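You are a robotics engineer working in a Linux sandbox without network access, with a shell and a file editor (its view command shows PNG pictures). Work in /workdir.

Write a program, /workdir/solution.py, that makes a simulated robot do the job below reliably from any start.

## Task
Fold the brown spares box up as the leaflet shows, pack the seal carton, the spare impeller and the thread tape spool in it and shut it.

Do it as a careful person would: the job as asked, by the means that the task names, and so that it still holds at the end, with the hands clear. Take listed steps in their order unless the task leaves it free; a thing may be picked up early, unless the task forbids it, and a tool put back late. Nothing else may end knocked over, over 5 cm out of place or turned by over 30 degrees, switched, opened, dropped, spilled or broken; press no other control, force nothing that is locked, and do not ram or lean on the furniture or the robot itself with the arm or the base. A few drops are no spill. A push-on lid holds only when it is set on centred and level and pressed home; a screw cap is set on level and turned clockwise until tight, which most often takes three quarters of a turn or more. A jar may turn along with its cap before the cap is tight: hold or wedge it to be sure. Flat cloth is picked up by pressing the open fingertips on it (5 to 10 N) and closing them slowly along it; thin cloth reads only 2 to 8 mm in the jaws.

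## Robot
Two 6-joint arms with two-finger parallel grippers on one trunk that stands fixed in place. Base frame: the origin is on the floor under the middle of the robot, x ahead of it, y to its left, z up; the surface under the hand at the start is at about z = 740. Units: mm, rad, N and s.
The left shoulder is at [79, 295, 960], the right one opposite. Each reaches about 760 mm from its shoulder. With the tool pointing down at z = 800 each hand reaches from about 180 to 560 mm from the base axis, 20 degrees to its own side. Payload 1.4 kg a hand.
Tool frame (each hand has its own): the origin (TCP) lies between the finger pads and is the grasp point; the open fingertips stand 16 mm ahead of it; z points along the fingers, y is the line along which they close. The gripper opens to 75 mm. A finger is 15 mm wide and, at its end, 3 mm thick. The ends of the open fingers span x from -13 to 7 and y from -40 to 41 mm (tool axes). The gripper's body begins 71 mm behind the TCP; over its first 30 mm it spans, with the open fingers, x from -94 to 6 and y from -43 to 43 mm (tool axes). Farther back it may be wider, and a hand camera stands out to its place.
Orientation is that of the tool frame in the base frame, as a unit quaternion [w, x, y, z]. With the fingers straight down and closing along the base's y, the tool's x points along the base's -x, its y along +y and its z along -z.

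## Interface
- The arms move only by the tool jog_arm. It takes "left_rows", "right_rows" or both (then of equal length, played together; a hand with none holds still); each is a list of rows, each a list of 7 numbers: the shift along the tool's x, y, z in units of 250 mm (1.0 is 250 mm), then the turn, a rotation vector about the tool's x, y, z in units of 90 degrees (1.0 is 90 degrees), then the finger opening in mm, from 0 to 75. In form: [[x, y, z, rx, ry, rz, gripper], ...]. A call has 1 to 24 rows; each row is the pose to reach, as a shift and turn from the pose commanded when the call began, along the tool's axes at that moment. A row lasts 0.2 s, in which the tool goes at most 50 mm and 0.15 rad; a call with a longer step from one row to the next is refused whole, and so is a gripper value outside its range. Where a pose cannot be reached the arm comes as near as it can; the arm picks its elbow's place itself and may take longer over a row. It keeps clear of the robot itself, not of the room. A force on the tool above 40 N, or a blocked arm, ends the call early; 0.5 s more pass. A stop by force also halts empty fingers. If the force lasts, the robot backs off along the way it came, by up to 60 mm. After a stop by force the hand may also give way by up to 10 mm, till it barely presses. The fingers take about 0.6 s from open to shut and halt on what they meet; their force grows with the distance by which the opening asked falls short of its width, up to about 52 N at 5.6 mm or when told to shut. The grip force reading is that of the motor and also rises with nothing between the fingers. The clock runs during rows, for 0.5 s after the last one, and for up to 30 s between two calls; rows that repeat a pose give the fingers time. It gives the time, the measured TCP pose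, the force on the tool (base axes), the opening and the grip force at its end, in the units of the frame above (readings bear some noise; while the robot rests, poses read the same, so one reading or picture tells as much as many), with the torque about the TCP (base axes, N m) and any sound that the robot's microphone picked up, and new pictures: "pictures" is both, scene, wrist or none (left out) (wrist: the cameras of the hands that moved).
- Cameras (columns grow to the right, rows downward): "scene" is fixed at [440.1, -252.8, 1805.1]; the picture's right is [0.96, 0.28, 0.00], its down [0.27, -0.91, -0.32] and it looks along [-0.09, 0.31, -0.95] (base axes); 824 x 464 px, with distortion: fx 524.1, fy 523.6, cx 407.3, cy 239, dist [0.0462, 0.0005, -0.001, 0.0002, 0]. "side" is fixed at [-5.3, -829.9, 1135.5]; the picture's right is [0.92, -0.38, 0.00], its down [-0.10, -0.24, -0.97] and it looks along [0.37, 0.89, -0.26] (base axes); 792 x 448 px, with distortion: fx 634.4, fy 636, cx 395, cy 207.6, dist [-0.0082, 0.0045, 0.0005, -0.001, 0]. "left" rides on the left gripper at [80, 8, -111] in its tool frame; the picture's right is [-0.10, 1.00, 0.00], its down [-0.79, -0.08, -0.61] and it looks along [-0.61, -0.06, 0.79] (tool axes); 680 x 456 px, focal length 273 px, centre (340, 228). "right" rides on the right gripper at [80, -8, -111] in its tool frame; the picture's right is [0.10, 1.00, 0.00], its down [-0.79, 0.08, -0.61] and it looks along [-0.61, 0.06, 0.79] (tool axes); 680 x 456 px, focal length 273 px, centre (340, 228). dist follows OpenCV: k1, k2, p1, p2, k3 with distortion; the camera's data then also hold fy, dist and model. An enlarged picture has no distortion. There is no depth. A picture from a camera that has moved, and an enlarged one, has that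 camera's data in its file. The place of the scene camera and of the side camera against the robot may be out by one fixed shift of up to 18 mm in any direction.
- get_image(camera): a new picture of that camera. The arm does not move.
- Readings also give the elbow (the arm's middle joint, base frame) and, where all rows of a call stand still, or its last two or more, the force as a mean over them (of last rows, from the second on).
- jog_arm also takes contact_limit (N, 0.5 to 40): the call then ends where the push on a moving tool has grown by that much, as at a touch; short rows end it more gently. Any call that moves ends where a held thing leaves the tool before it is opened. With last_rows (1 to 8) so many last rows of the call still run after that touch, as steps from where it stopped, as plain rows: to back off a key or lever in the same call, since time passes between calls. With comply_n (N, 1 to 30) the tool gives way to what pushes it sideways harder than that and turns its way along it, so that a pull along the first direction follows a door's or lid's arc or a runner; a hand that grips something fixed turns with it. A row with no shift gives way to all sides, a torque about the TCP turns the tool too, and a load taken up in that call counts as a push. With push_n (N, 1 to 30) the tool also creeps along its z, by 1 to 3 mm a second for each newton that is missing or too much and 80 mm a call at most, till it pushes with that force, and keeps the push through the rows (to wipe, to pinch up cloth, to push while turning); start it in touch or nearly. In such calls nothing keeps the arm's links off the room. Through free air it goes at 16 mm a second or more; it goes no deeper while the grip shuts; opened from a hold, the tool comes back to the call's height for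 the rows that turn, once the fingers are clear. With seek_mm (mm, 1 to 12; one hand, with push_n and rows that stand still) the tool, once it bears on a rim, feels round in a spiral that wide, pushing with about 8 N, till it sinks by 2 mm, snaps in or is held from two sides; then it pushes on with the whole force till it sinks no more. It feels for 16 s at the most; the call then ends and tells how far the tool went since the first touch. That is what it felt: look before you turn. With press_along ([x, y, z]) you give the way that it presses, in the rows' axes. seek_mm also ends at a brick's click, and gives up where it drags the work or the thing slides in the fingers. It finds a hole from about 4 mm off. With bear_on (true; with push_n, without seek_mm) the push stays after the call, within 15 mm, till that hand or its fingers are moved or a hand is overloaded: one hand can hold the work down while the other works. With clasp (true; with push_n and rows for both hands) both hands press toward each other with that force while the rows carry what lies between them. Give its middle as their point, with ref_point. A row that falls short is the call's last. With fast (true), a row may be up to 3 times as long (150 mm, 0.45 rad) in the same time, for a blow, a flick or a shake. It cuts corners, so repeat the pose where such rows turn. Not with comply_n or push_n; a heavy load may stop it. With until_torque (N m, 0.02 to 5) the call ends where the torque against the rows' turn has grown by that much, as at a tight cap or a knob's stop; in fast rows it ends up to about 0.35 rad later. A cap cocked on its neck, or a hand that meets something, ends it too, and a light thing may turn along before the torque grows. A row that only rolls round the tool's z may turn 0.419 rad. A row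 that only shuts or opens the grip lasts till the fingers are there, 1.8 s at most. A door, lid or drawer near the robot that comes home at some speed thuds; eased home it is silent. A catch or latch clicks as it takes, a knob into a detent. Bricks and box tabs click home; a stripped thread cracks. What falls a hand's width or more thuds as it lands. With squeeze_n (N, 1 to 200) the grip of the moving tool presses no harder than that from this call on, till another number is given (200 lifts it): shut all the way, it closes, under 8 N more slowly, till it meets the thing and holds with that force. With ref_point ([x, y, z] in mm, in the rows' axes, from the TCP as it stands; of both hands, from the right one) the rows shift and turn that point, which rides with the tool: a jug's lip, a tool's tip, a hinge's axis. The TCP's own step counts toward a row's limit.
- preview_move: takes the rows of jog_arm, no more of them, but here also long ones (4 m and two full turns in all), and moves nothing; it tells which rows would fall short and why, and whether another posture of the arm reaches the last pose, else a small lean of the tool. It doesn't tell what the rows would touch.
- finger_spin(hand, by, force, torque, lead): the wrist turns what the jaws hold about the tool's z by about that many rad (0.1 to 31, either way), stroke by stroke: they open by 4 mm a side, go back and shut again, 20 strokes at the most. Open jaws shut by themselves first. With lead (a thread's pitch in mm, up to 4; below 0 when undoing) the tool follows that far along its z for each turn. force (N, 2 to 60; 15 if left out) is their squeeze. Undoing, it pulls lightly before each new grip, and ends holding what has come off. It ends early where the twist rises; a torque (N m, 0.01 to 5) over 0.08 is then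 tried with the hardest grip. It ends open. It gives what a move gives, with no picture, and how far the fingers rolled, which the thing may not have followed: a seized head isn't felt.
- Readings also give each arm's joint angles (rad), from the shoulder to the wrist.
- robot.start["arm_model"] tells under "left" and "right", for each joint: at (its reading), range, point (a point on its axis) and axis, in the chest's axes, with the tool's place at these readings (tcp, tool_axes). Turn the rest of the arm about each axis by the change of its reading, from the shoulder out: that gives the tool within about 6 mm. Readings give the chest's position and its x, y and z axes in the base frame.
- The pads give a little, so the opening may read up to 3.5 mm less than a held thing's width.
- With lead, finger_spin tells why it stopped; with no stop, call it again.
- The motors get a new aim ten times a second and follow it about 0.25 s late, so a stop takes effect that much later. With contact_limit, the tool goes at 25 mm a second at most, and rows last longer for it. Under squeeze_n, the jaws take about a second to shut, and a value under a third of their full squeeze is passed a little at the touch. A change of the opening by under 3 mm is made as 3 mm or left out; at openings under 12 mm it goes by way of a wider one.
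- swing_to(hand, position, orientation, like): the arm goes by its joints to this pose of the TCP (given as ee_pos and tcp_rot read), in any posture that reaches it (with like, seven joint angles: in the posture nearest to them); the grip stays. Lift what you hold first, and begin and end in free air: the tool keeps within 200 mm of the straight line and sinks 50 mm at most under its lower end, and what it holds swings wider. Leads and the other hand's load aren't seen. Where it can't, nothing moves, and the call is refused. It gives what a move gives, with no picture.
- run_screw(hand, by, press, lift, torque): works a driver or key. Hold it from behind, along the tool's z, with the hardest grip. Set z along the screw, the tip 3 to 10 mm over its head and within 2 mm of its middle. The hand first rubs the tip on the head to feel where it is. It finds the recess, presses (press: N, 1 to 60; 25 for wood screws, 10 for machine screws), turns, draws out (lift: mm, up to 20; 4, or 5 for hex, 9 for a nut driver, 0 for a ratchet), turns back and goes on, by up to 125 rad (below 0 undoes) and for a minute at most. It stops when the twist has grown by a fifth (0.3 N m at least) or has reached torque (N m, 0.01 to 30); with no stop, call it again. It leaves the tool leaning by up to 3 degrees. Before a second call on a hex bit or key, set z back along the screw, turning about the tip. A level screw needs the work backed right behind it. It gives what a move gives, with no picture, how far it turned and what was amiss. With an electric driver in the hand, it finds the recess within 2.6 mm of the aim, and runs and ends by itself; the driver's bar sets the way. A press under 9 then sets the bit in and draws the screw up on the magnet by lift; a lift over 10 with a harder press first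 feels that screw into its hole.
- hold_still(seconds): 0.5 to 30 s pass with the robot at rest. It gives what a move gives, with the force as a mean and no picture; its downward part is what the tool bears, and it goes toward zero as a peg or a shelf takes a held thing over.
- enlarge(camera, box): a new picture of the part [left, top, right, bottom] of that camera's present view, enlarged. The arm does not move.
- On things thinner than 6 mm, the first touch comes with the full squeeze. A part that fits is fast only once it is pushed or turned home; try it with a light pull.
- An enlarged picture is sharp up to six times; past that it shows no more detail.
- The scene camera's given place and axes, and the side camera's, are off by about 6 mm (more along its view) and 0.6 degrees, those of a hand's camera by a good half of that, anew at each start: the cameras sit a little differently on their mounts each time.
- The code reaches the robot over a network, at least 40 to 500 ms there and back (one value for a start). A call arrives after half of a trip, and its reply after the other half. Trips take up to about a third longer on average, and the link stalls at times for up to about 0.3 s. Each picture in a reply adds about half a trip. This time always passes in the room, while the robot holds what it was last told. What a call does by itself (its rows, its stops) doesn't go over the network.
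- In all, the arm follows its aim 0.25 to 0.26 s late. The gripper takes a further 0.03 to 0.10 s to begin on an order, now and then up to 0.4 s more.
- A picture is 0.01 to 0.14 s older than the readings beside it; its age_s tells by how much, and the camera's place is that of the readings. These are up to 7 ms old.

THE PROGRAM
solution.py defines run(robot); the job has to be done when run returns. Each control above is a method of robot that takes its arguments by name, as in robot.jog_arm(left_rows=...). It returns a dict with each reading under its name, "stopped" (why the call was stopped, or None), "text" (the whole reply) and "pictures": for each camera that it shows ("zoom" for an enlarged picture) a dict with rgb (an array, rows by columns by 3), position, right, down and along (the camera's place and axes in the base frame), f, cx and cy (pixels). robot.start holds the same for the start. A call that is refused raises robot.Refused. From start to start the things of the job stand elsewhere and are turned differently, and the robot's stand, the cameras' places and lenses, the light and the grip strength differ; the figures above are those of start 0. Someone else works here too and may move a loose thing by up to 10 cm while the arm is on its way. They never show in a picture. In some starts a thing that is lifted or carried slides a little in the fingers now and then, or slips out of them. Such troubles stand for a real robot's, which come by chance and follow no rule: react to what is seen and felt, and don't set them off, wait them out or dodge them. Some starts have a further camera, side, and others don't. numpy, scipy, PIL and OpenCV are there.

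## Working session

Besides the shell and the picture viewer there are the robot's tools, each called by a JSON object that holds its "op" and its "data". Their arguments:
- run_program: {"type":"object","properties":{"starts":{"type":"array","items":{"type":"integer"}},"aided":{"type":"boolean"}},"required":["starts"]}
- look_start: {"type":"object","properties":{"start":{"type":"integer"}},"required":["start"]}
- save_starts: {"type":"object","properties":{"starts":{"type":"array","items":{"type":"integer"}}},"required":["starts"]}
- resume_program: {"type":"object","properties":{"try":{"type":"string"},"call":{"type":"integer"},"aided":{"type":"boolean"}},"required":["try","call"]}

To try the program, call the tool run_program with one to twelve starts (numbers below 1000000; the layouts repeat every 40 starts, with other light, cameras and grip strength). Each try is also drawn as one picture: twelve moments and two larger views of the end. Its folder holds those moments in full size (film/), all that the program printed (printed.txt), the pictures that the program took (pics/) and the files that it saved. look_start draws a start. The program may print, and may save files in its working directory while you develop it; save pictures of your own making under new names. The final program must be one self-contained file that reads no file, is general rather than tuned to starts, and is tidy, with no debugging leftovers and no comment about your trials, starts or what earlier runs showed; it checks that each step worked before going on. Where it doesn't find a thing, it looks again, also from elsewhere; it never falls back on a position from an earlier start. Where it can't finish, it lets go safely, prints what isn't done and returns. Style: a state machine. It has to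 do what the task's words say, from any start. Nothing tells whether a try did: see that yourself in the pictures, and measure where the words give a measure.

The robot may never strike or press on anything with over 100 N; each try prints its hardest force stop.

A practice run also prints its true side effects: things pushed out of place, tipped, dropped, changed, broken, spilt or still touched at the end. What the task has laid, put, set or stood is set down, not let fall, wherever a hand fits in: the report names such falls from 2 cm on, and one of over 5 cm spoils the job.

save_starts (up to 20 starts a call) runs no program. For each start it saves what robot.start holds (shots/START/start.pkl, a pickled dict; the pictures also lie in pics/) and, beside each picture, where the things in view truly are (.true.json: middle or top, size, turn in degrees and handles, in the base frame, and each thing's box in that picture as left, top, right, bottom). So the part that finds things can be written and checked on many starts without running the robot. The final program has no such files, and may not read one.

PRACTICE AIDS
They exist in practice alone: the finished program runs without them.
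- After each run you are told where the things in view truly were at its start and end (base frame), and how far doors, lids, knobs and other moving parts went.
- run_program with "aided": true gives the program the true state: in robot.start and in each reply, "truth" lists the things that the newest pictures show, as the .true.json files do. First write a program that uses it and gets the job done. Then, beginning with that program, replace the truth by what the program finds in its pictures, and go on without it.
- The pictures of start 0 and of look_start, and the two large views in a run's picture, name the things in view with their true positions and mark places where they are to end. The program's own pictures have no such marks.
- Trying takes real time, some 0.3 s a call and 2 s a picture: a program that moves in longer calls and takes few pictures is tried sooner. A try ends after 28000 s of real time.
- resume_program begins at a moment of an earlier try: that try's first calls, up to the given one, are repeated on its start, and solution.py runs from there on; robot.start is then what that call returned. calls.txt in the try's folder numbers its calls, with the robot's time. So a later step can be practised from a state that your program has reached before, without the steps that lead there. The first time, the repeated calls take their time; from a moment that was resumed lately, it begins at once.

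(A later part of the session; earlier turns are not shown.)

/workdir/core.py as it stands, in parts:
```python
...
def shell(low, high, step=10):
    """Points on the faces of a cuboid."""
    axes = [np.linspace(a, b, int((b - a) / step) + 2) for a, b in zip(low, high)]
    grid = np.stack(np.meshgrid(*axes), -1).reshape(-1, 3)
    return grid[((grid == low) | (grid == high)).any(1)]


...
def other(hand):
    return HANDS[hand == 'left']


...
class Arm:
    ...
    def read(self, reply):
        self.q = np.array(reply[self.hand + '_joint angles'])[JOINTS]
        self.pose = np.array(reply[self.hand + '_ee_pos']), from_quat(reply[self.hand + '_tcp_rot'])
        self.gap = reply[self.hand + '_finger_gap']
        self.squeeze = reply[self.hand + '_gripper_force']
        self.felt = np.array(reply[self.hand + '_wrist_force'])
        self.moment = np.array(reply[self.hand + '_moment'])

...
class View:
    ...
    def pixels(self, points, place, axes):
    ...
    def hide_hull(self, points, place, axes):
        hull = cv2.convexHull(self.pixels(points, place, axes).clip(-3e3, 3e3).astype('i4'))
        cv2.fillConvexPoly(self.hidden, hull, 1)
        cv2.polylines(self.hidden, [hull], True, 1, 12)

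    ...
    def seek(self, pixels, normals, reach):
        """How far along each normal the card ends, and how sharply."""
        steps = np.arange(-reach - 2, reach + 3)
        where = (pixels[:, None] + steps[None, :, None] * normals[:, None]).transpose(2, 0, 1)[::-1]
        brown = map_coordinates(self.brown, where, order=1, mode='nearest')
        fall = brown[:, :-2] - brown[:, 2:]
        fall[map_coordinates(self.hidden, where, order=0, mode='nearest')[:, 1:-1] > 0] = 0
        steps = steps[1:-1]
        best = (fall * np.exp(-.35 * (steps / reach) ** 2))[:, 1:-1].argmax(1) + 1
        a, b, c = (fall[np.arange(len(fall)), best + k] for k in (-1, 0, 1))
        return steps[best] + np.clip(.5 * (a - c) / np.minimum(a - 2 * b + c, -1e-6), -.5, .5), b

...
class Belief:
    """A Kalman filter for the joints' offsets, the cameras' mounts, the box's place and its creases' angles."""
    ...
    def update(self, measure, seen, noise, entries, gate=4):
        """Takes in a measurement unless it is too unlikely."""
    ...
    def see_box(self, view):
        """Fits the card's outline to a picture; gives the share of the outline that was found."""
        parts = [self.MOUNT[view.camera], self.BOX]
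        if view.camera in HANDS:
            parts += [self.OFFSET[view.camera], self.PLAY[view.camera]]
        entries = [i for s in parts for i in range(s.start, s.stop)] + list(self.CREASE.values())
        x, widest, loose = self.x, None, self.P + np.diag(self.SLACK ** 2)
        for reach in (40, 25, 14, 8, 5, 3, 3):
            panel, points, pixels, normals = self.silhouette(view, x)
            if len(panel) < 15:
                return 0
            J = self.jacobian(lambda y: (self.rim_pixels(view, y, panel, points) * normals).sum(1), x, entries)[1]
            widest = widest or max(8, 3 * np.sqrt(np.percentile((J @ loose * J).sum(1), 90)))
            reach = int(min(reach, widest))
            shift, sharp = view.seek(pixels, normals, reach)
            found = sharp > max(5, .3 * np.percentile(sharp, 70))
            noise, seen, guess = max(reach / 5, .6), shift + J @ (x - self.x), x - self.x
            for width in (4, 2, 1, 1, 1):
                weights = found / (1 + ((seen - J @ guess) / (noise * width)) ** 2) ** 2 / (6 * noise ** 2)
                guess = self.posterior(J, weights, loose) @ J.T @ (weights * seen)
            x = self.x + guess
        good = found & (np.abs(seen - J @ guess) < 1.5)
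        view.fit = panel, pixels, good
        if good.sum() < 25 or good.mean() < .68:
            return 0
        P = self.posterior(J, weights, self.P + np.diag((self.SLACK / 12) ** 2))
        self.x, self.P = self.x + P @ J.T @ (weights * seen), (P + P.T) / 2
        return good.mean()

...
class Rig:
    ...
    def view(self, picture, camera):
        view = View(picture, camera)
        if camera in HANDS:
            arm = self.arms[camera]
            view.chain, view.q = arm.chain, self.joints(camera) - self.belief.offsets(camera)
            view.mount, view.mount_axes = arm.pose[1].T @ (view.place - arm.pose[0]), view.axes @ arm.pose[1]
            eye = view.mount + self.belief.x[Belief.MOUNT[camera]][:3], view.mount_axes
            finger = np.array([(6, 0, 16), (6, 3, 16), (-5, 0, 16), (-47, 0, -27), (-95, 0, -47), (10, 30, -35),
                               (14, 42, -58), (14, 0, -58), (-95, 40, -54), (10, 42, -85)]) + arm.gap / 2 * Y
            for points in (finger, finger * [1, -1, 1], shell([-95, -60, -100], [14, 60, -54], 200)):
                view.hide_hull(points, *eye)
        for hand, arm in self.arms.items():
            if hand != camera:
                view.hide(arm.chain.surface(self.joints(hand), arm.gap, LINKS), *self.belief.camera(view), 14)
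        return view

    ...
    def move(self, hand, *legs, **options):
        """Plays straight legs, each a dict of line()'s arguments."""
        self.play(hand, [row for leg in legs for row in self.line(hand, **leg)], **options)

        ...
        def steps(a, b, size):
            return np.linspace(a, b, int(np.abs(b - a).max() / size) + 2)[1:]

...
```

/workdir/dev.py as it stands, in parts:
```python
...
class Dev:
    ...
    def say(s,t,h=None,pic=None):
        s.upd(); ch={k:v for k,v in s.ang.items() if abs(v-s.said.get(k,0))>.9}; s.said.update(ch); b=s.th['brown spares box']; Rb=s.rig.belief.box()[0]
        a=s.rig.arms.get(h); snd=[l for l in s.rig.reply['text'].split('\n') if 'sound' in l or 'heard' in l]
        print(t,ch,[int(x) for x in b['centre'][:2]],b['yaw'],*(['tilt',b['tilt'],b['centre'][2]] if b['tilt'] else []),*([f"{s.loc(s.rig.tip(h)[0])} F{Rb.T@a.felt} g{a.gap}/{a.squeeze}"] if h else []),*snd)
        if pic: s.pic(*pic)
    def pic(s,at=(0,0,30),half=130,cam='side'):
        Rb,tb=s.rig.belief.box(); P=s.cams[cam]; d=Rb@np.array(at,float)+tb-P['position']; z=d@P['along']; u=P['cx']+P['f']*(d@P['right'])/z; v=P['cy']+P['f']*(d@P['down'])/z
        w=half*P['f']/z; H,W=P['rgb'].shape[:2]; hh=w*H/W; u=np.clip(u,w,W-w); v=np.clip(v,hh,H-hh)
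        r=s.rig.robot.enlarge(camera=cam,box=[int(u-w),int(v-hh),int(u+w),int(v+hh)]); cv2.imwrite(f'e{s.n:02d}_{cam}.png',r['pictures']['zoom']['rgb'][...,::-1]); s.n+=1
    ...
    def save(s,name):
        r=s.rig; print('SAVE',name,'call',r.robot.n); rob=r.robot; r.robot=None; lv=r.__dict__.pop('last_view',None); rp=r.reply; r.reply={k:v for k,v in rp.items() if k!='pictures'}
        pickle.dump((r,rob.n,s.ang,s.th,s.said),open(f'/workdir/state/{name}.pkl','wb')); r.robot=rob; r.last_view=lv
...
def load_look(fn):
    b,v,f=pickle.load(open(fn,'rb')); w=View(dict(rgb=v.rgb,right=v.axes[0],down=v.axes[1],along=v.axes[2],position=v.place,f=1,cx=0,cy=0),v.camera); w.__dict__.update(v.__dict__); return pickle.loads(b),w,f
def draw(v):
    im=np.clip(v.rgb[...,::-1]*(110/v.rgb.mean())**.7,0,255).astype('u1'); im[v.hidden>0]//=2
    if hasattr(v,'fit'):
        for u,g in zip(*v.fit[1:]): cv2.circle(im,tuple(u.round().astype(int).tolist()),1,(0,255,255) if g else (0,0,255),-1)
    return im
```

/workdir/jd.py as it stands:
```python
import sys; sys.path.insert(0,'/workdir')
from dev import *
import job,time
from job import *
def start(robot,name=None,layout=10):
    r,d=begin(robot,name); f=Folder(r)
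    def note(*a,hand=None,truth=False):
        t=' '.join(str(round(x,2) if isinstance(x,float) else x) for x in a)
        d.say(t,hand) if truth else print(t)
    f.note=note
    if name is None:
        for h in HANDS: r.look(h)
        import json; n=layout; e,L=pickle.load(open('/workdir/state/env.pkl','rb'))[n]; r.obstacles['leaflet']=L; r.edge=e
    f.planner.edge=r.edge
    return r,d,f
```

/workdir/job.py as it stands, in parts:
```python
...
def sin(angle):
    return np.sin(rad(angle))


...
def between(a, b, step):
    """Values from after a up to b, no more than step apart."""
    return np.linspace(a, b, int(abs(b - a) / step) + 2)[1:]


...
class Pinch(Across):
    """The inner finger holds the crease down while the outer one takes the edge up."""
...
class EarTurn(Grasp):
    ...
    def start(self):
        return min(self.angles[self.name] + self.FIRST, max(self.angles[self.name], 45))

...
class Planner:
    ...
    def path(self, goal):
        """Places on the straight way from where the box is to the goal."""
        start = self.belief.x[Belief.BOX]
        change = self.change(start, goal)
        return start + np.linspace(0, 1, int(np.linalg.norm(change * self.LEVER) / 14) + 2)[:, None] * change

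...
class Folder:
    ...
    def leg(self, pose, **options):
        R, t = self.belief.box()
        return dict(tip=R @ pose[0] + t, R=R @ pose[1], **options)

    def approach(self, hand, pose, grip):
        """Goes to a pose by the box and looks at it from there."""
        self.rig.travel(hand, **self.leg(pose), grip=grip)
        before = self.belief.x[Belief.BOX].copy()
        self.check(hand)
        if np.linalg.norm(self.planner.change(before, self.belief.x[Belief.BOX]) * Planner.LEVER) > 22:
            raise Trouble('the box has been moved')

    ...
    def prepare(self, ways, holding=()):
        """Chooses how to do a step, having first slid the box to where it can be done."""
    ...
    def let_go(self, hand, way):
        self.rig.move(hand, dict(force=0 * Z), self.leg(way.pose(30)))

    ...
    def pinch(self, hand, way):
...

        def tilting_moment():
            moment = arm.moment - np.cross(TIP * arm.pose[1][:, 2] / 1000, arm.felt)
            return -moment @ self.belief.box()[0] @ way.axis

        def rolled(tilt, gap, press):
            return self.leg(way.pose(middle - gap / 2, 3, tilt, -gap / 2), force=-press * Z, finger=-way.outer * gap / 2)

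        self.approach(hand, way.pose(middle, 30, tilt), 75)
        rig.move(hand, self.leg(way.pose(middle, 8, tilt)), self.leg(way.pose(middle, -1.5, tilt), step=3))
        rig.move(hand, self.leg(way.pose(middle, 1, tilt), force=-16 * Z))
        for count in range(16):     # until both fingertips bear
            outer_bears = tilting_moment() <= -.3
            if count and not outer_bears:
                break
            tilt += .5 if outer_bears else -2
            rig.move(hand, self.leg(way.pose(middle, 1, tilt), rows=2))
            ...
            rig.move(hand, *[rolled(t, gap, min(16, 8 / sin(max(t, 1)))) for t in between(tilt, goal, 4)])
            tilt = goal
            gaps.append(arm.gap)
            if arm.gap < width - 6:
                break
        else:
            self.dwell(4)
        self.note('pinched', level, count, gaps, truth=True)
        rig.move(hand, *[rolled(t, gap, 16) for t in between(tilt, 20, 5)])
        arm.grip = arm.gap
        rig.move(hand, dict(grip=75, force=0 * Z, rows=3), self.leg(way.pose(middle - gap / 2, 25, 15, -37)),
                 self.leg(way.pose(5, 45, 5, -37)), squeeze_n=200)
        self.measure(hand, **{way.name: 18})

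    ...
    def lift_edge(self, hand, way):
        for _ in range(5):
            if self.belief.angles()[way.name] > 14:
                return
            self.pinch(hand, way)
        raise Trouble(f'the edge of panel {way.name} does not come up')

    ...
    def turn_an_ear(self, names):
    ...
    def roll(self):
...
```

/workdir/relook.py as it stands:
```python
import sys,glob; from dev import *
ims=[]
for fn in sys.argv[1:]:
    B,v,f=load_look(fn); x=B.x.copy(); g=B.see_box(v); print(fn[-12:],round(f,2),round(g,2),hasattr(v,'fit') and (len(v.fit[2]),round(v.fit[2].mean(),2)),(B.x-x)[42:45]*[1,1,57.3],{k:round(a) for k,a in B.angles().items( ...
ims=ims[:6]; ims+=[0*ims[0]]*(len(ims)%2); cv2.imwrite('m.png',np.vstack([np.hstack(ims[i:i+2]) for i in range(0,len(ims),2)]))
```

{"op": "resume_program", "data": {"try": "043_start10", "call": 99, "aided": true}}

```text
start 10: the program crashed; ended at 537 s after 97 calls; force stops 0; side effects: none; picture: runs/047_start10/film.png
truly, at the start (base frame, mm): brown spares box middle [392.0, -16.0, 741.0], turned 45.0 degrees; seal carton middle [253.0, -260.0, 752.0], turned 23.0 degrees; brown spares box inside top [391.0, -15.0, 743.0], turned 45.0 degrees; spare impeller middle [469.0, -253.0, 751.0], turned -74.0 degrees; thread tape spool middle [620.0, -203.0, 749.0], turned -129.0 degrees; brown spares box left back ear middle [246.0, -31.0, 741.0], turned to 0.0 degrees (shut 90.0, open 0.0); brown spares box back wall middle [326.0, 50.0, 741.0], turned to -0.0 degrees (shut 90.0, open 0.0); brown spares box left front ear middle [377.0, -162.0, 741.0], turned to -0.0 degrees (shut 90.0, open 0.0); brown spares box left lid wing middle [188.0, 43.0, 741.0], turned to 0.0 degrees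 (shut 90.0, open 0.0); brown spares box lid middle [263.0, 113.0, 741.0], turned to -0.0 degrees (shut 90.0, open 0.0); brown spares box left side middle [311.0, -97.0, 741.0], turned to -0.0 degrees (shut 90.0, open 0.0); brown spares box lid flap middle [203.0, 173.0, 741.0], turned to 0.0 degrees (shut 90.0, open 0.0); brown spares box right back ear middle [407.0, 130.0, 741.0], turned to 0.0 degrees (shut 90.0, open 0.0); brown spares box right lid wing middle [333.0, 188.0, 741.0], turned to 0.0 degrees (shut 90.0, open 0.0); brown spares box front wall middle [459.0, -83.0, 741.0], turned to -0.0 degrees (shut 90.0, open 0.0); brown spares box wall top middle [481.0, -105.0, 741.0], turned to -0.0 degrees (shut 90.0, open 0.0)
truly, at the end (base frame, mm): brown spares box middle [386.0, 61.0, 742.0], turned 5.0 degrees; seal carton middle [253.0, -260.0, 752.0], turned 23.0 degrees; brown spares box inside top [386.0, 63.0, 743.0], turned 5.0 degrees; spare impeller middle [469.0, -253.0, 751.0], turned -74.0 degrees; thread tape spool middle [620.0, -203.0, 749.0], turned -129.0 degrees; brown spares box inner wall middle [400.0, -94.0, 747.0], turned to 11.5 degrees (shut 90.0, open 0.0); brown spares box wall top middle [398.0, -64.0, 742.0], turned to -0.6 degrees (shut 90.0, open 0.0); brown spares box front wall middle [395.0, -33.0, 742.0], turned to -0.0 degrees (shut 90.0, open 0.0); brown spares box left front ear middle [302.0, -39.0, 769.0], turned to -9.5 degrees (shut 90.0, open 0.0); brown spares box right front ear middle [489.0, -22.0, 769.0], turned to -12.4 degrees (shut 90.0, open 0.0); brown spares box left side middle [298.0, 53.0, 769.0], turned to 86.2 degrees (shut 90.0, open 0.0); brown spares box right side middle [474.0, 69.0, 769.0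], turned to 86.5 degrees (shut 90.0, open 0.0); brown spares box left back ear middle [322.0, 120.0, 771.0], turned to 87.4 degrees (shut 90.0, open 0.0); brown spares box right back ear middle [439.0, 131.0, 771.0], turned to 87.4 degrees (shut 90.0, open 0.0); brown spares box back wall middle [378.0, 155.0, 742.0], turned to 0.0 degrees (shut 90.0, open 0.0); brown spares box lid middle [369.0, 243.0, 741.0], turned to 0.0 degrees (shut 90.0, open 0.0)
truly, parts that move: brown spares box left back ear turns from 90 (shut) to 0 (open) degrees: 0 at the start, -9.8 to 147.5 on the way, 87.4 at the end; brown spares box back wall turns from 90 (shut) to 0 (open) degrees: -0 at the start, -0.7 to 1.3 on the way, 0 at the end; brown spares box left front ear turns from 90 (shut) to 0 (open) degrees: -0 at the start, -9.7 to -0 on the way, -9.5 at the end; brown spares box left lid wing turns from 90 (shut) to 0 (open) degrees: 0 at the start, 0 to 0.1 on the way, 0.1 at the end; brown spares box lid turns from 90 (shut) to 0 (open) degrees: -0 at the start, -0 to 0.2 on the way, 0 at the end; brown spares box left side turns from 90 (shut) to 0 (open) degrees: -0 at the start, -0 to 86.9 on the way, 86.2 at the end; brown spares box lid flap turns from 90 (shut) to 0 (open) degrees: 0 at the start, 0 to 0 on the way, 0 at the end; brown spares box right back ear turns from 90 (shut) to 0 (open) degrees: 0 at the start, -12.8 to 147.6 on the way, 87.4 at the end
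slide right ('L', 1, 0) [440.  20.] 385.1
 seen {} fit 0.92 {'L': 86.0} [445, 12] 26.0
plan left ('RB', 1, 0) ('I', -150, 120, 0)
 turned {'B': 1.3, 'RB': 147.6, 'F': -4.2, 'T': 1.0, 'I': 2.0} [445, 12] 26.0 tilt 1 743.0 [65.5 26.1 37.3] F[ 0.5 -3.1 -0.2] g2.2/52.2
 seen {'RB': '88+-3.0', 'R': '85+-0.7'} fit 1.00 {'B': 0.3, 'RB': 88.1, 'F': -1.2, 'I': 0.4} [444, 12] 26.0
slide left ('L', 1, 0) [380.  60.] 365.43
 seen {} fit 0.74 {'L': 84.3} [387, 51] 6.0
plan left ('LB', -1, 0) ('I', -150, 210, 0)
 turned {'LB': 147.5, 'B': -0.7, 'L': 86.0} [387, 51] 6.0 [-65.2  27.8  39.2] F[ 0.9 -0.9  0.3] g2.0/52.0
 seen {'LB': '88+-3.0', 'L': '84+-1.2'} fit 0.97 {'LB': 88.0, 'F': 0.1} [387, 51] 6.0
plan left ('I', 1, 25, 0) None
pinched -3.5 1 [62.2, 45.4] {} [388, 50] 6.0
 seen {'I': '6+-3.5'} fit 0.82 {} [387, 56] 6.0
Traceback (most recent call last):
  File "solution.py", line 7, in run
    h,w,_=f.prepare([Pinch('I',s,l) for s in(1,-1) for l in (-12,0,12,25)]); f.lift_edge(h,w); d.save('pinchI')
                                                                             ~~~~~~~~~~~^^^^^
  File "/workdir/job.py", line 558, in lift_edge
    self.pinch(hand, way)
    ~~~~~~~~~~^^^^^^^^^^^
  File "/workdir/job.py", line 512, in pinch
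    rig.move(hand, *[rolled(t, gap, min(16, 8 / sin(max(t, 1)))) for t in between(tilt, goal, 4)])
    ~~~~~~~~^^^^^^^^^^^^^^^^^^^^^^^^^^^^^^^^^^^^^^^^^^^^^^^^^^^^^^^^^^^^^^^^^^^^^^^^^^^^^^^^^^^^^^
  File "/workdir/core.py", line 667, in move
    self.play(hand, [row for leg in legs for row in self.line(hand, **leg)], **options)
    ~~~~~~~~~^^^^^^^^^^^^^^^^^^^^^^^^^^^^^^^^^^^^^^^^^^^^^^^^^^^^^^^^^^^^^^^^^^^^^^^^^^
  File "/workdir/core.py", line 663, in play
    raise Trouble(f'a move was stopped: {stop}' + ' / ' + self.reply['text'][:300])
core.Trouble: a move was stopped: stopped in row 3 (left hand): the arm was blocked (hand on something outside); the commanded pose is now the measured one / time: 536.7
left_ee_pos: [389.0, -75.9, 778.7]
left_tcp_rot: [0.196, -0.141, 0.901, -0.361]
left_wrist_force: [0.4, -0.9, -1.1]
left_moment: [-0.01, -0.04, 0.01]
left_finger_gap: 45.6
left_gripper_force: 0.0
left_joint angles: [0.726, 0.721, 0.0, 2.065, -0.483, 1.428, 1.1]
left_elbow: [205.0, 170.9,
```

```bash
cd /workdir
grep -h -A1 "^pinched" runs/03[4-9]*/printed.txt runs/04*/printed.txt | grep -v "^--" | cut -c1-170; grep -h "^plan" runs/04[1-3]*/printed.txt
```

```text
pinched level -3.0 n3 gaps [62.0, 52.6, 50.8, 50.6] {'R': 44.4} [392, -16] 45.0
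 seen 18.4+-1.7 fit 0.99 {'R': 18.3} [390, -18] 45.0
pinched level -2.5 n4 gaps [58.2, 51.2, 50.8, 48.8] {'L': 44.9} [388, -20] 44.0
 seen 20.5+-2.5 fit 0.92 {'L': 20.7} [390, -18] 44.0
pinched level -3.0 n3 gaps [63.2, 48.2, 47.8, 48.0] {'R': 6.6} [394, -15] 45.0
 seen 7.2+-1.9 fit 0.97 {} [392, -16] 45.0
pinched level -3.0 n3 gaps [63.6, 63.6, 63.6, 63.6, 63.6, 53.2, 50.8, 50.0] {'R': 43.9} [392, -16] 45.0
 seen 18.3+-1.7 fit 1.00 {'R': 18.1} [390, -17] 45.0
pinched level -2.5 n4 gaps [54.4, 54.4, 51.6, 50.8, 50.0] {'L': 44.9} [392, -18] 45.0
 seen 18.0+-2.5 fit 0.94 {'L': 18.0} [393, -17] 45.0
pinched -3.0 2 [59.8, 56.2, 47.6] {'R': 6.2} [393, -16] 45.0
 seen {'R': '8+-2.0'} fit 1.00 {} [391, -18] 45.0
pinched -2.5 3 [65.2, 58.2, 51.2, 50.0] {'R': 50.6} [391, -18] 45.0
 seen {'R': '23+-1.6'} fit 0.98 {'R': 22.6} [390, -19] 45.0
pinched -3.0 2 [57.6, 50.8, 50.8, 50.6] {'L': 44.7} [411, 2] 50.0
 seen {'L': '18+-2.6'} fit 0.94 {'L': 18.4} [412, 4] 50.0
pinched -3.5 1 [60.2, 54.8, 54.0, 48.4] {'T': 7.5, 'I': 38.0} [412, 4] 50.0
 seen {'I': '17+-1.9'} fit 0.89 {'T': -1.0, 'I': 14.0} [410, 5] 50.0
pinched -3.0 2 [49.6, 48.8, 48.4, 47.2] {'T': 4.8, 'I': 56.8} [412, 4] 50.0
 seen {'I': '31+-1.3'} fit 0.82 {'T': -0.2, 'I': 30.2} [411, 5] 50.0
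pinched -3.0 2 [62.4, 55.2, 47.2] {'R': 6.7} [394, -14] 45.0
 seen {'R': '7+-1.8'} fit 0.97 {} [393, -16] 45.0
pinched -3.0 2 [60.6, 52.0, 49.8, 49.2] {'R': 52.2} [393, -15] 45.0
 seen {'R': '23+-1.6'} fit 0.99 {'R': 22.5} [392, -17] 45.0
pinched -3.0 2 [61.0, 49.0, 45.2] {'R': 6.3} [393, -15] 45.0
 seen {'R': '7+-1.9'} fit 0.97 {} [391, -17] 45.0
pinched -3.0 2 [59.2, 53.6, 51.0, 50.0] {'R': 51.8} [393, -16] 45.0
 seen {'R': '25+-1.5'} fit 0.99 {'R': 24.2} [391, -18] 45.0
pinched -3.0 2 [57.0, 51.8, 50.8, 50.0] {'L': 45.5} [410, 6] 43.0
 seen {'L': '21+-2.4'} fit 0.92 {'L': 21.4} [412, 8] 43.0
pinched -3.0 2 [46.2, 45.4] {'LF': -11.1, 'L': 110.0, 'T': 1.7} [423, -7] 45.0
 seen {'I': '18+-8.0'} fit 0.00 {'LF': -8.5, 'L': 86.5} [422, -5] 45.0
pinched -3.0 2 [63.8, 52.4, 47.6] {'R': 7.3} [392, -16] 45.0
 seen {'R': '8+-1.9'} fit 0.99 {} [391, -18] 45.0
pinched -3.0 2 [62.8, 51.6, 50.2, 50.2] {'R': 51.9} [391, -17] 45.0
 seen {'R': '25+-1.5'} fit 0.99 {'R': 24.6} [389, -18] 45.0
pinched -3.0 2 [58.6, 51.8, 50.4, 49.8] {'L': 45.6} [421, -4] 45.0
 seen {'L': '19+-2.5'} fit 0.91 {'L': 18.2} [424, -1] 45.0
pinched -3.5 1 [62.2, 45.4] {} [388, 50] 6.0
 seen {'I': '6+-3.5'} fit 0.82 {} [387, 56] 6.0
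plan left [('R', -1, 25, 0)] None
plan left ('R', -1, 25, 0) None
plan left ('L', 1, 12, 0) None
plan left ('RB', 1, 0) ('I', -150, 120, 0)
plan left ('LB', -1, 0) ('I', -150, 210, 0)
plan right ('I', 1, 25, 0) None
plan right ('LF', 1, 0) ('lid', 150, 180, 0)
plan right ('RF', -1, -12) ('lid', 150, 210, 0)
plan right ('F', 1, 12, 0) ('lid', 150, 180, 0)
plan left ('R', -1, 25, 0, 149) None
plan left ('L', 1, 12, 0, 149) None
plan left ('LB', 1, 0) ('I', -150, 30, 0)
```

```bash
cd /workdir && python - <<'E'
s=open('job.py').read()
old=s[s.index("        def rolled(tilt, gap, press):"):s.index("        self.approach(hand, way.pose(middle, 30, tilt), 75)")]
new='''        def rolled(tilt, gap):
            pose = way.pose(middle - gap / 2, 3, tilt, -gap / 2)
            return self.leg(pose, force=-7 / max(np.hypot(*pose[1][:2, 2]), .44) * Z, finger=-way.outer * gap / 2)

'''
s=s.replace(old,new)
s=s.replace("rig.move(hand, *[rolled(t, gap, min(16, 8 / sin(max(t, 1)))) for t in between(tilt, goal, 4)])","rig.move(hand, *[rolled(t, gap) for t in between(tilt, goal, 4)])")
s=s.replace("rolled(t, gap, 16)","rolled(t, gap)")
open('job.py','w').write(s)
E
cat > solution.py <<'E'
import sys; sys.path.insert(0,'/workdir')
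from jd import *
def run(robot):
    r,d,f=start(robot,'sides'); B=r.belief
    left=['LB','RB']
    while left: left.remove(f.turn_an_ear(left))
    d.save('backears')
    h,w,_=f.prepare([Pinch('I',s,l) for s in(1,-1) for l in (-12,0,12,25)]); f.lift_edge(h,w); d.save('pinchI')
    left=['LF','RF']
    while left: left.remove(f.turn_an_ear(left))
    d.pic(); d.save('ears')
    H,way,hold=f.roll(); d.pic((0,-50,40),90); d.save('roll1')
    r.move(H,dict(grip=0,rows=5),squeeze_n=20); d.say('shut',H); d.pic((0,-50,40),90); print([l for l in r.reply['text'].split('\n') if not l.startswith(('left','right','chest'))])
    r.move(H,dict(grip=30,force=0*Z,rows=4),f.leg(way.pose(-3.5,85,0)),squeeze_n=200); d.say('off',H); f.let_go(other(H),hold); d.pic(); d.save('roll2')
E
python dry.py 10 v 2>&1 | tail -1 | cut -c1-300
```

```text
calls 111 ["slide right ('L', 1, 0) [440.  20.] 385.1", "plan left ('RB', 1, 0) ('I', -150, 120, 0)", "slide left ('L', 1, 0) [400.  60.] 365.1", "plan left ('LB', -1, 0) ('I', -150, 210, 0)", "plan left ('I', 1, 25, 0) None", "plan right ('LF', 1, 0) ('lid', 150, 180, 0)", "slide left ('L', 1, 0) [
```

{"op": "resume_program", "data": {"try": "043_start10", "call": 99, "aided": true}}

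```text
start 10: the program crashed; ended at 618 s after 137 calls; force stops 0; side effects: none; picture: runs/048_start10/film.png
truly, at the start (base frame, mm): brown spares box middle [392.0, -16.0, 741.0], turned 45.0 degrees; seal carton middle [253.0, -260.0, 752.0], turned 23.0 degrees; brown spares box inside top [391.0, -15.0, 743.0], turned 45.0 degrees; spare impeller middle [469.0, -253.0, 751.0], turned -74.0 degrees; thread tape spool middle [620.0, -203.0, 749.0], turned -129.0 degrees; brown spares box left back ear middle [246.0, -31.0, 741.0], turned to 0.0 degrees (shut 90.0, open 0.0); brown spares box back wall middle [326.0, 50.0, 741.0], turned to -0.0 degrees (shut 90.0, open 0.0); brown spares box left front ear middle [377.0, -162.0, 741.0], turned to -0.0 degrees (shut 90.0, open 0.0); brown spares box left lid wing middle [188.0, 43.0, 741.0], turned to 0.0 degrees (shut 90.0, open 0.0); brown spares box lid middle [263.0, 113.0, 741.0], turned to -0.0 degrees (shut 90.0, open 0.0); brown spares box left side middle [311.0, -97.0, 741.0], turned to -0.0 degrees (shut 90.0, open 0.0); brown spares box lid flap middle [203.0, 173.0, 741.0], turned to 0.0 degrees (shut 90.0, open 0.0); brown spares box right back ear middle [407.0, 130.0, 741.0], turned to 0.0 degrees (shut 90.0, open 0.0); brown spares box right lid wing middle [333.0, 188.0, 741.0], turned to 0.0 degrees (shut 90.0, open 0.0); brown spares box front wall middle [459.0, -83.0, 741.0], turned to -0.0 degrees (shut 90.0, open 0.0); brown spares box wall top middle [481.0, -105.0, 741.0], turned to -0.0 degrees (shut 90.0, open 0.0)
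truly, at the end (base frame, mm): brown spares box middle [370.0, 55.0, 742.0], turned 5.0 degrees; seal carton middle [253.0, -260.0, 752.0], turned 23.0 degrees; brown spares box inside top [370.0, 57.0, 743.0], turned 5.0 degrees; spare impeller middle [469.0, -253.0, 751.0], turned -74.0 degrees; thread tape spool middle [620.0, -203.0, 749.0], turned -129.0 degrees; brown spares box left side middle [281.0, 47.0, 769.0], turned to 85.3 degrees (shut 90.0, open 0.0); brown spares box left back ear middle [305.0, 114.0, 772.0], turned to 87.3 degrees (shut 90.0, open 0.0); brown spares box left front ear middle [316.0, -14.0, 771.0], turned to 88.2 degrees (shut 90.0, open 0.0); brown spares box back wall middle [361.0, 149.0, 742.0], turned to -0.3 degrees (shut 90.0, open 0.0); brown spares box front wall middle [378.0, -39.0, 742.0], turned to 0.2 degrees (shut 90.0, open 0.0); brown spares box right back ear middle [423.0, 125.0, 771.0], turned to 87.3 degrees (shut 90.0, open 0.0); brown spares box wall top middle [381.0, -70.0, 742.0], turned to -0.4 degrees (shut 90.0, open 0.0); brown spares box right side middle [458.0, 63.0, 769.0], turned to 86.3 degrees (shut 90.0, open 0.0); brown spares box inner wall middle [384.0, -98.0, 752.0], turned to 23.2 degrees (shut 90.0, open 0.0); brown spares box left lid wing middle [251.0, 231.0, 742.0], turned to 0.1 degrees (shut 90.0, open 0.0); brown spares box right front ear middle [472.0, -28.0, 769.0], turned to -12.3 degrees (shut 90.0, open 0.0)
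truly, parts that move: brown spares box left back ear turns from 90 (shut) to 0 (open) degrees: 0 at the start, -9.8 to 147.8 on the way, 87.3 at the end; brown spares box back wall turns from 90 (shut) to 0 (open) degrees: -0 at the start, -1.8 to 1.5 on the way, -0.3 at the end; brown spares box left front ear turns from 90 (shut) to 0 (open) degrees: -0 at the start, -9.7 to 147.7 on the way, 88.2 at the end; brown spares box left lid wing turns from 90 (shut) to 0 (open) degrees: 0 at the start, 0 to 0.1 on the way, 0.1 at the end; brown spares box lid turns from 90 (shut) to 0 (open) degrees: -0 at the start, -0 to 2.1 on the way, 0.2 at the end; brown spares box left side turns from 90 (shut) to 0 (open) degrees: -0 at the start, -0 to 87.1 on the way, 85.3 at the end; brown spares box lid flap turns from 90 (shut) to 0 (open) degrees: 0 at the start, 0 to 0.1 on the way, 0.1 at the end; brown spares box right back ear turns from 90 (shut) to 0 (open) degrees: 0 at the start, -12.8 to 147.6 on the way, 87.3 at the end
{'L': 85.5} [445, 12] 26.0
plan left ('RB', 1, 0) ('I', -150, 120, 0)
 turned {'B': 1.5, 'RB': 147.6, 'F': -5.0, 'T': 1.1, 'I': 2.3} [445, 12] 26.0 tilt 2 743.0 [65.1 26.5 38.2] F[ 0.3 -3.6 -1.8] g2.0/51.9
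 seen {'RB': '88+-3.0', 'R': '85+-0.8'} fit 0.98 {'B': 0.4, 'RB': 87.9, 'F': -1.5, 'I': 0.5} [445, 12] 26.0
slide left ('L', 1, 0) [380.  60.] 365.29
 seen {} fit 0.81 {'L': 83.8, 'F': -0.0} [389, 51] 6.0
plan left ('LB', -1, 0) ('I', -150, 210, 0)
 turned {'LB': 147.8, 'L': 86.0} [389, 51] 6.0 [-66.  28.  38.] F[ 0.5 -2.1 -0.6] g2.0/52.1
 seen {'LB': '88+-3.0', 'L': '84+-1.2'} fit 0.93 {'LB': 87.8} [389, 51] 6.0
SAVE backears call 166
plan left ('I', 1, 25, 0) None
pinched -3.0 2 [62.2, 55.2, 54.0, 44.2] {'T': -0.1, 'I': 9.2} [388, 53] 5.0
 seen {'I': '11+-1.9'} fit 0.94 {} [388, 56] 5.0
pinched -2.5 3 [61.8, 53.4, 48.2, 47.8] {'T': 8.6, 'I': 46.5} [388, 58] 5.0
 seen {'I': '23+-1.8'} fit 0.96 {'T': -0.4, 'I': 23.2} [388, 60] 5.0
SAVE pinchI call 207
plan right ('LF', 1, 12) ('lid', 205, 150, 0)
 turned {'B': -1.0, 'LF': 147.7, 'lid': 1.1, 'L': 87.1} [387, 60] 5.0 [-72.6 -32.6  35.4] F[ 1.   1.7 -1.1] g2.0/52.3
 seen {'LF': '88+-3.0', 'L': '87+-1.0'} fit 0.99 {'LF': 88.2} [387, 60] 5.0
slide left ('L', 1, 0) [360.  60.] 4.63
Traceback (most recent call last):
  File "solution.py", line 10, in run
    while left: left.remove(f.turn_an_ear(left))
                            ~~~~~~~~~~~~~^^^^^^
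  File "/workdir/job.py", line 573, in turn_an_ear
    hand, way, hold = self.prepare([EarTurn(name, angles, flip, lean) for name in names for flip in (1, -1)
                      ~~~~~~~~~~~~^^^^^^^^^^^^^^^^^^^^^^^^^^^^^^^^^^^^^^^^^^^^^^^^^^^^^^^^^^^^^^^^^^^^^^^^^
  File "/workdir/job.py", line 439, in prepare
    self.slide(*planner.carrier(route))
    ~~~~~~~~~~^^^^^^^^^^^^^^^^^^^^^^^^^
  File "/workdir/job.py", line 466, in slide
    self.measure(hand)
    ~~~~~~~~~~~~^^^^^^
  File "/workdir/job.py", line 480, in measure
    found = self.check(hand)
  File "/workdir/job.py", line 409, in check
    raise Trouble('the box does not look as expected')
core.Trouble: the box does not look as expected
```

```bash
cd /workdir && ls runs/048_start10/*.pkl | tail -4 && python relook.py $(ls runs/048_start10/look*.pkl | tail -4)
```

```text
runs/048_start10/look015.pkl
runs/048_start10/look016.pkl
runs/048_start10/look017.pkl
runs/048_start10/look018X.pkl
/look015.pkl 0.94 0.94 (88, np.float64(0.94)) [-0.4 -0.3 -0.1] {'R': 85, 'L': 85, 'RB': 86, 'RF': -11, 'LB': 88, 'LF': -9, 'I': 23}
/look016.pkl 0.99 0.99 (98, np.float64(0.99)) [-3.8 -1.4 -0.1] {'R': 85, 'L': 87, 'RB': 86, 'RF': -11, 'LB': 88, 'LF': 88, 'I': 23}
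/look017.pkl 0.86 0.86 (115, np.float64(0.86)) [ 2.4  2.3 -0.3] {'R': 85, 'L': 87, 'RB': 86, 'RF': -11, 'LB': 89, 'LF': 88, 'I': 22}
look018X.pkl 0 0 (83, np.float64(0.64)) [0. 0. 0.] {'R': 85, 'L': 87, 'RB': 86, 'RF': -11, 'LB': 89, 'LF': 88, 'I': 22}
```

View /workdir/m.png

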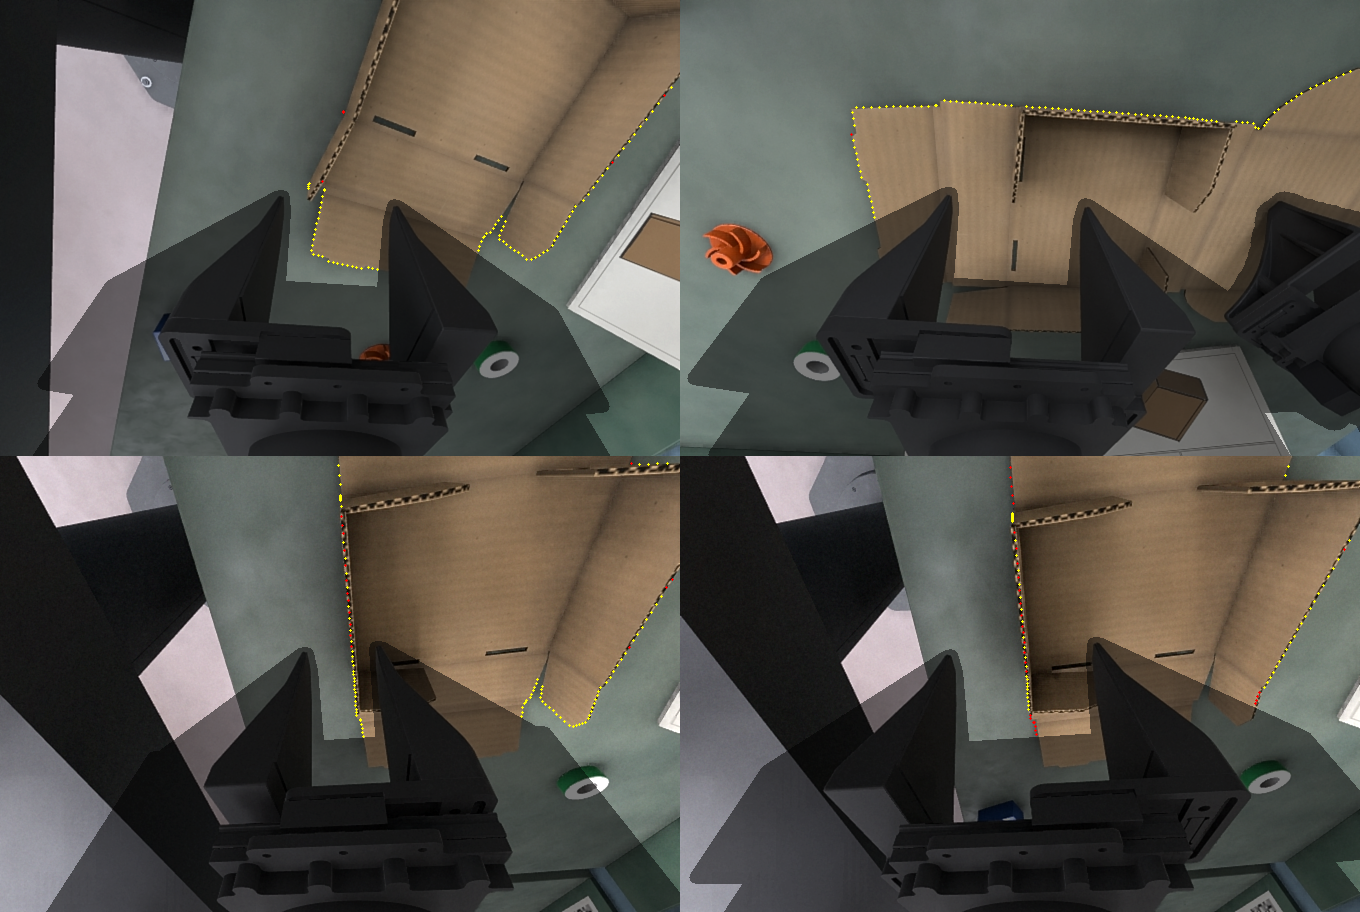

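```bash
cd /workdir && python - <<'E'
s=open('core.py').read()
old=s[s.index("        where = (pixels[:, None] + steps[None, :, None]"):s.index("        fall = brown[:, :-2]")]
new='''        where = (pixels[:, None] + steps[None, :, None] * normals[:, None]).transpose(2, 0, 1)[::-1]
        along = (normals * [1, -1]).T[:, :, None]
        brown = np.mean([map_coordinates(self.brown, where + k * along, order=1, mode='nearest') for k in (-4, -2, 0, 2, 4)], 0)
'''
s=s.replace(old,new)
old=s[s.index("            finger = np.array([(6, 0, 16)"):s.index("                view.hide_hull(points, *eye)")]
new='''            finger = np.array([(6, 0, 16), (6, 3, 16), (-5, 0, 16), (-47, 0, -27), (-95, 0, -47), (8, 11, -15),
                               (9, 26, -53), (9, 0, -58), (-95, 26, -54), (9, 24, -66)]) + arm.gap / 2 * Y
            for points in (finger, finger * [1, -1, 1], shell([-95, -45, -100], [10, 45, -54], 200)):
'''
s=s.replace(old,new)
s=s.replace("good = found & (np.abs(seen - J @ guess) < 1.5)","good = found & (np.abs(seen - J @ guess) < 2)")
open('core.py','w').write(s)
s=open('dev.py').read()
s=s.replace("w.__dict__.update(v.__dict__); return","w.__dict__.update(v.__dict__); remask(w); return")
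s+='''
def remask(v,gap=None):
    pass
'''
open('dev.py','w').write(s)
E
cat > t8.py <<'E'
import sys; from dev import *
ims=[]
for fn,gap in(('017',36),('018X',75),('016',75),('015',62)):
    B,v,f=load_look(f'runs/048_start10/look{fn}.pkl'); v.hidden[:]=0
    eye=v.mount+B.x[Belief.MOUNT[v.camera]][:3],v.mount_axes
    finger = np.array([(6, 0, 16), (6, 3, 16), (-5, 0, 16), (-47, 0, -27), (-95, 0, -47), (8, 11, -15),(9, 26, -53), (9, 0, -58), (-95, 26, -54), (9, 24, -66)]) + gap / 2 * Y
    for points in (finger, finger * [1, -1, 1], shell([-95, -45, -100], [10, 45, -54], 200)): v.hide_hull(points,*eye)
    print(B.see_box(v)); ims.append(cv2.resize(draw(v),(680,456)))
cv2.imwrite('m.png',np.vstack([np.hstack(ims[i:i+2]) for i in range(0,len(ims),2)]))
E
python relook.py runs/048_start10/look*.pkl | cut -c1-60; python t8.py
```

```text
/look000.pkl 0.92 0.92 (108, np.float64(0.92)) [-3.8  2.8  0
/look001.pkl 0.93 0.95 (85, np.float64(0.95)) [-2.9 -2.6  0.
/look002.pkl 0.95 0.99 (110, np.float64(0.99)) [-0.7 -1.2 -0
/look003.pkl 0.95 1.0 (134, np.float64(1.0)) [ 2.6 -0.7 -0.3
/look004.pkl 0.98 1.0 (115, np.float64(1.0)) [ 1.   0.3 -0.1
/look005.pkl 0.87 0.95 (83, np.float64(0.95)) [-3.5  1.2 -0.
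/look006.pkl 0.81 0.94 (65, np.float64(0.94)) [-2.6  1.5  0.
/look007.pkl 0.81 0.88 (114, np.float64(0.88)) [ 1.  -4.9 -0
/look008.pkl 0.84 0.88 (78, np.float64(0.88)) [ 1.5  0.8 -0.
/look009.pkl 0.93 0.98 (160, np.float64(0.98)) [ 1.4 -0.1 -0
/look010.pkl 0.96 0.96 (80, np.float64(0.96)) [ 0.6 -0.6  0.
/look011.pkl 0.94 0.98 (52, np.float64(0.98)) [-1.1  5.2 -0.
/look012.pkl 0.95 0.98 (85, np.float64(0.98)) [ 0.5  0.  -0.
/look013.pkl 0.96 0.98 (53, np.float64(0.98)) [-1.3  3.8  0.
/look014.pkl 0.97 0.97 (77, np.float64(0.97)) [-0.1  0.6 -0.
/look015.pkl 0.94 0.97 (88, np.float64(0.97)) [-0.4 -0.1 -0.
/look016.pkl 0.99 1.0 (98, np.float64(1.0)) [-3.8 -1.4 -0.1]
/look017.pkl 0.86 0.96 (115, np.float64(0.96)) [ 1.4  1.9 -0
look018X.pkl 0 0.85 (85, np.float64(0.85)) [-1.7  5.  -0.5] 
0.9609375
0.8761061946902655
0.7814569536423841
0.967741935483871
```

View /workdir/m.png

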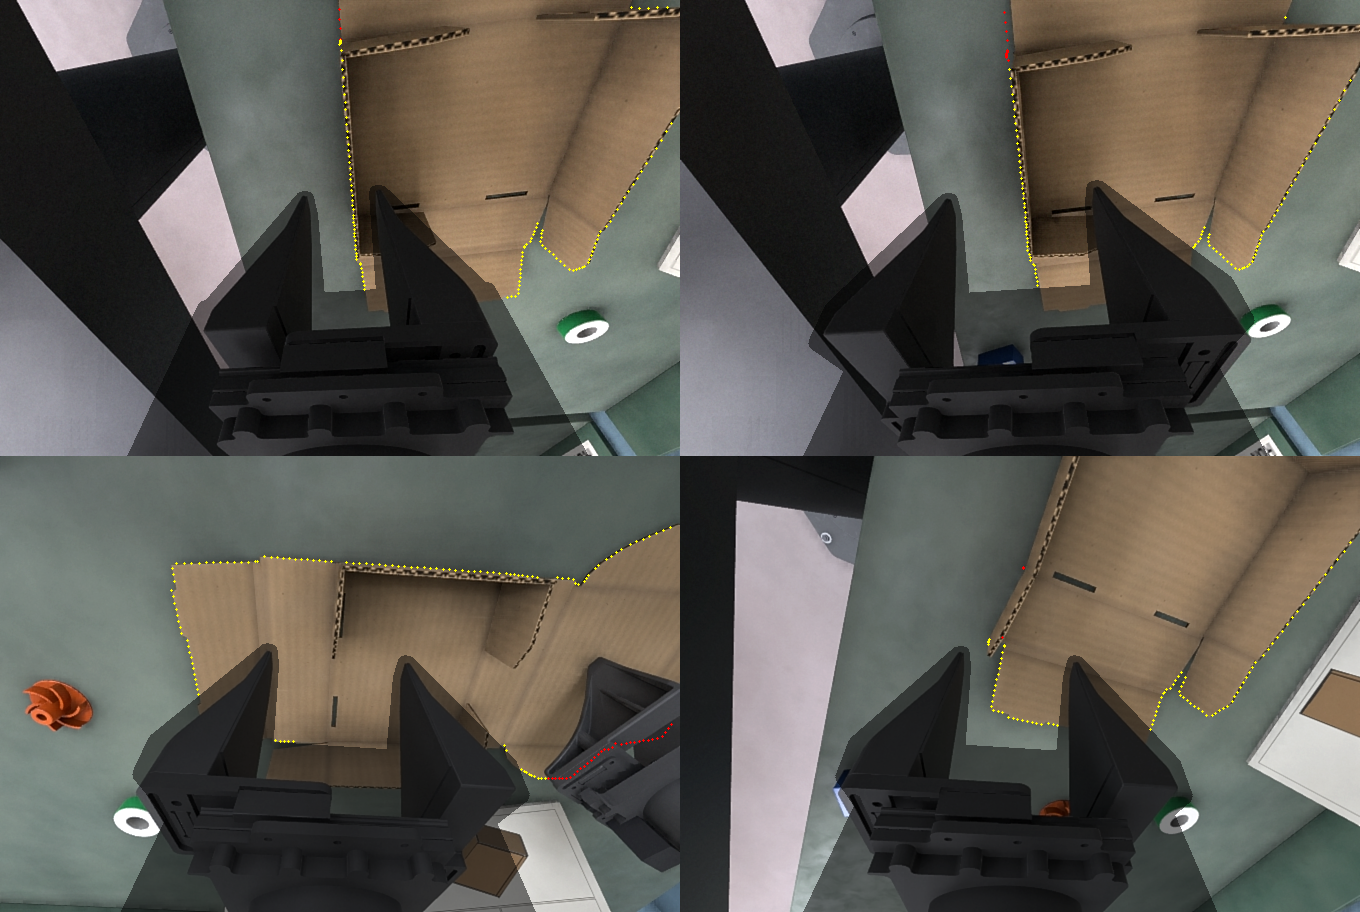

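```bash
cd /workdir && cat > solution.py <<'E'
import sys; sys.path.insert(0,'/workdir')
from jd import *
def run(robot):
    r,d,f=start(robot,'pinchI'); B=r.belief
    left=['LF','RF']
    while left: left.remove(f.turn_an_ear(left))
    d.pic(); d.save('ears')
    H,way,hold=f.roll(); d.pic((0,-50,40),90); d.save('roll1')
    r.move(H,dict(grip=0,rows=5),squeeze_n=20); d.say('shut',H); d.pic((0,-50,40),90); print([l for l in r.reply['text'].split('\n') if not l.startswith(('left','right','chest'))])
    r.move(H,dict(grip=30,force=0*Z,rows=4),f.leg(way.pose(-3.5,85,0)),squeeze_n=200); d.say('off',H); f.let_go(other(H),hold); d.pic(); d.save('roll2')
E
python dry.py 10 v 2>&1 | tail -1 | cut -c1-400
```

```text
calls 58 ["plan right ('LF', 1, 12) ('lid', 205, 150, 0)", "slide left ('L', 1, 0) [360.  60.] 4.99", "plan right ('RF', -1, -12) ('lid', 150, 210, 0)", "plan right ('F', 1, 12, 0) ('lid', 150, 180, 0)", "['time: 0.0']", '']
```

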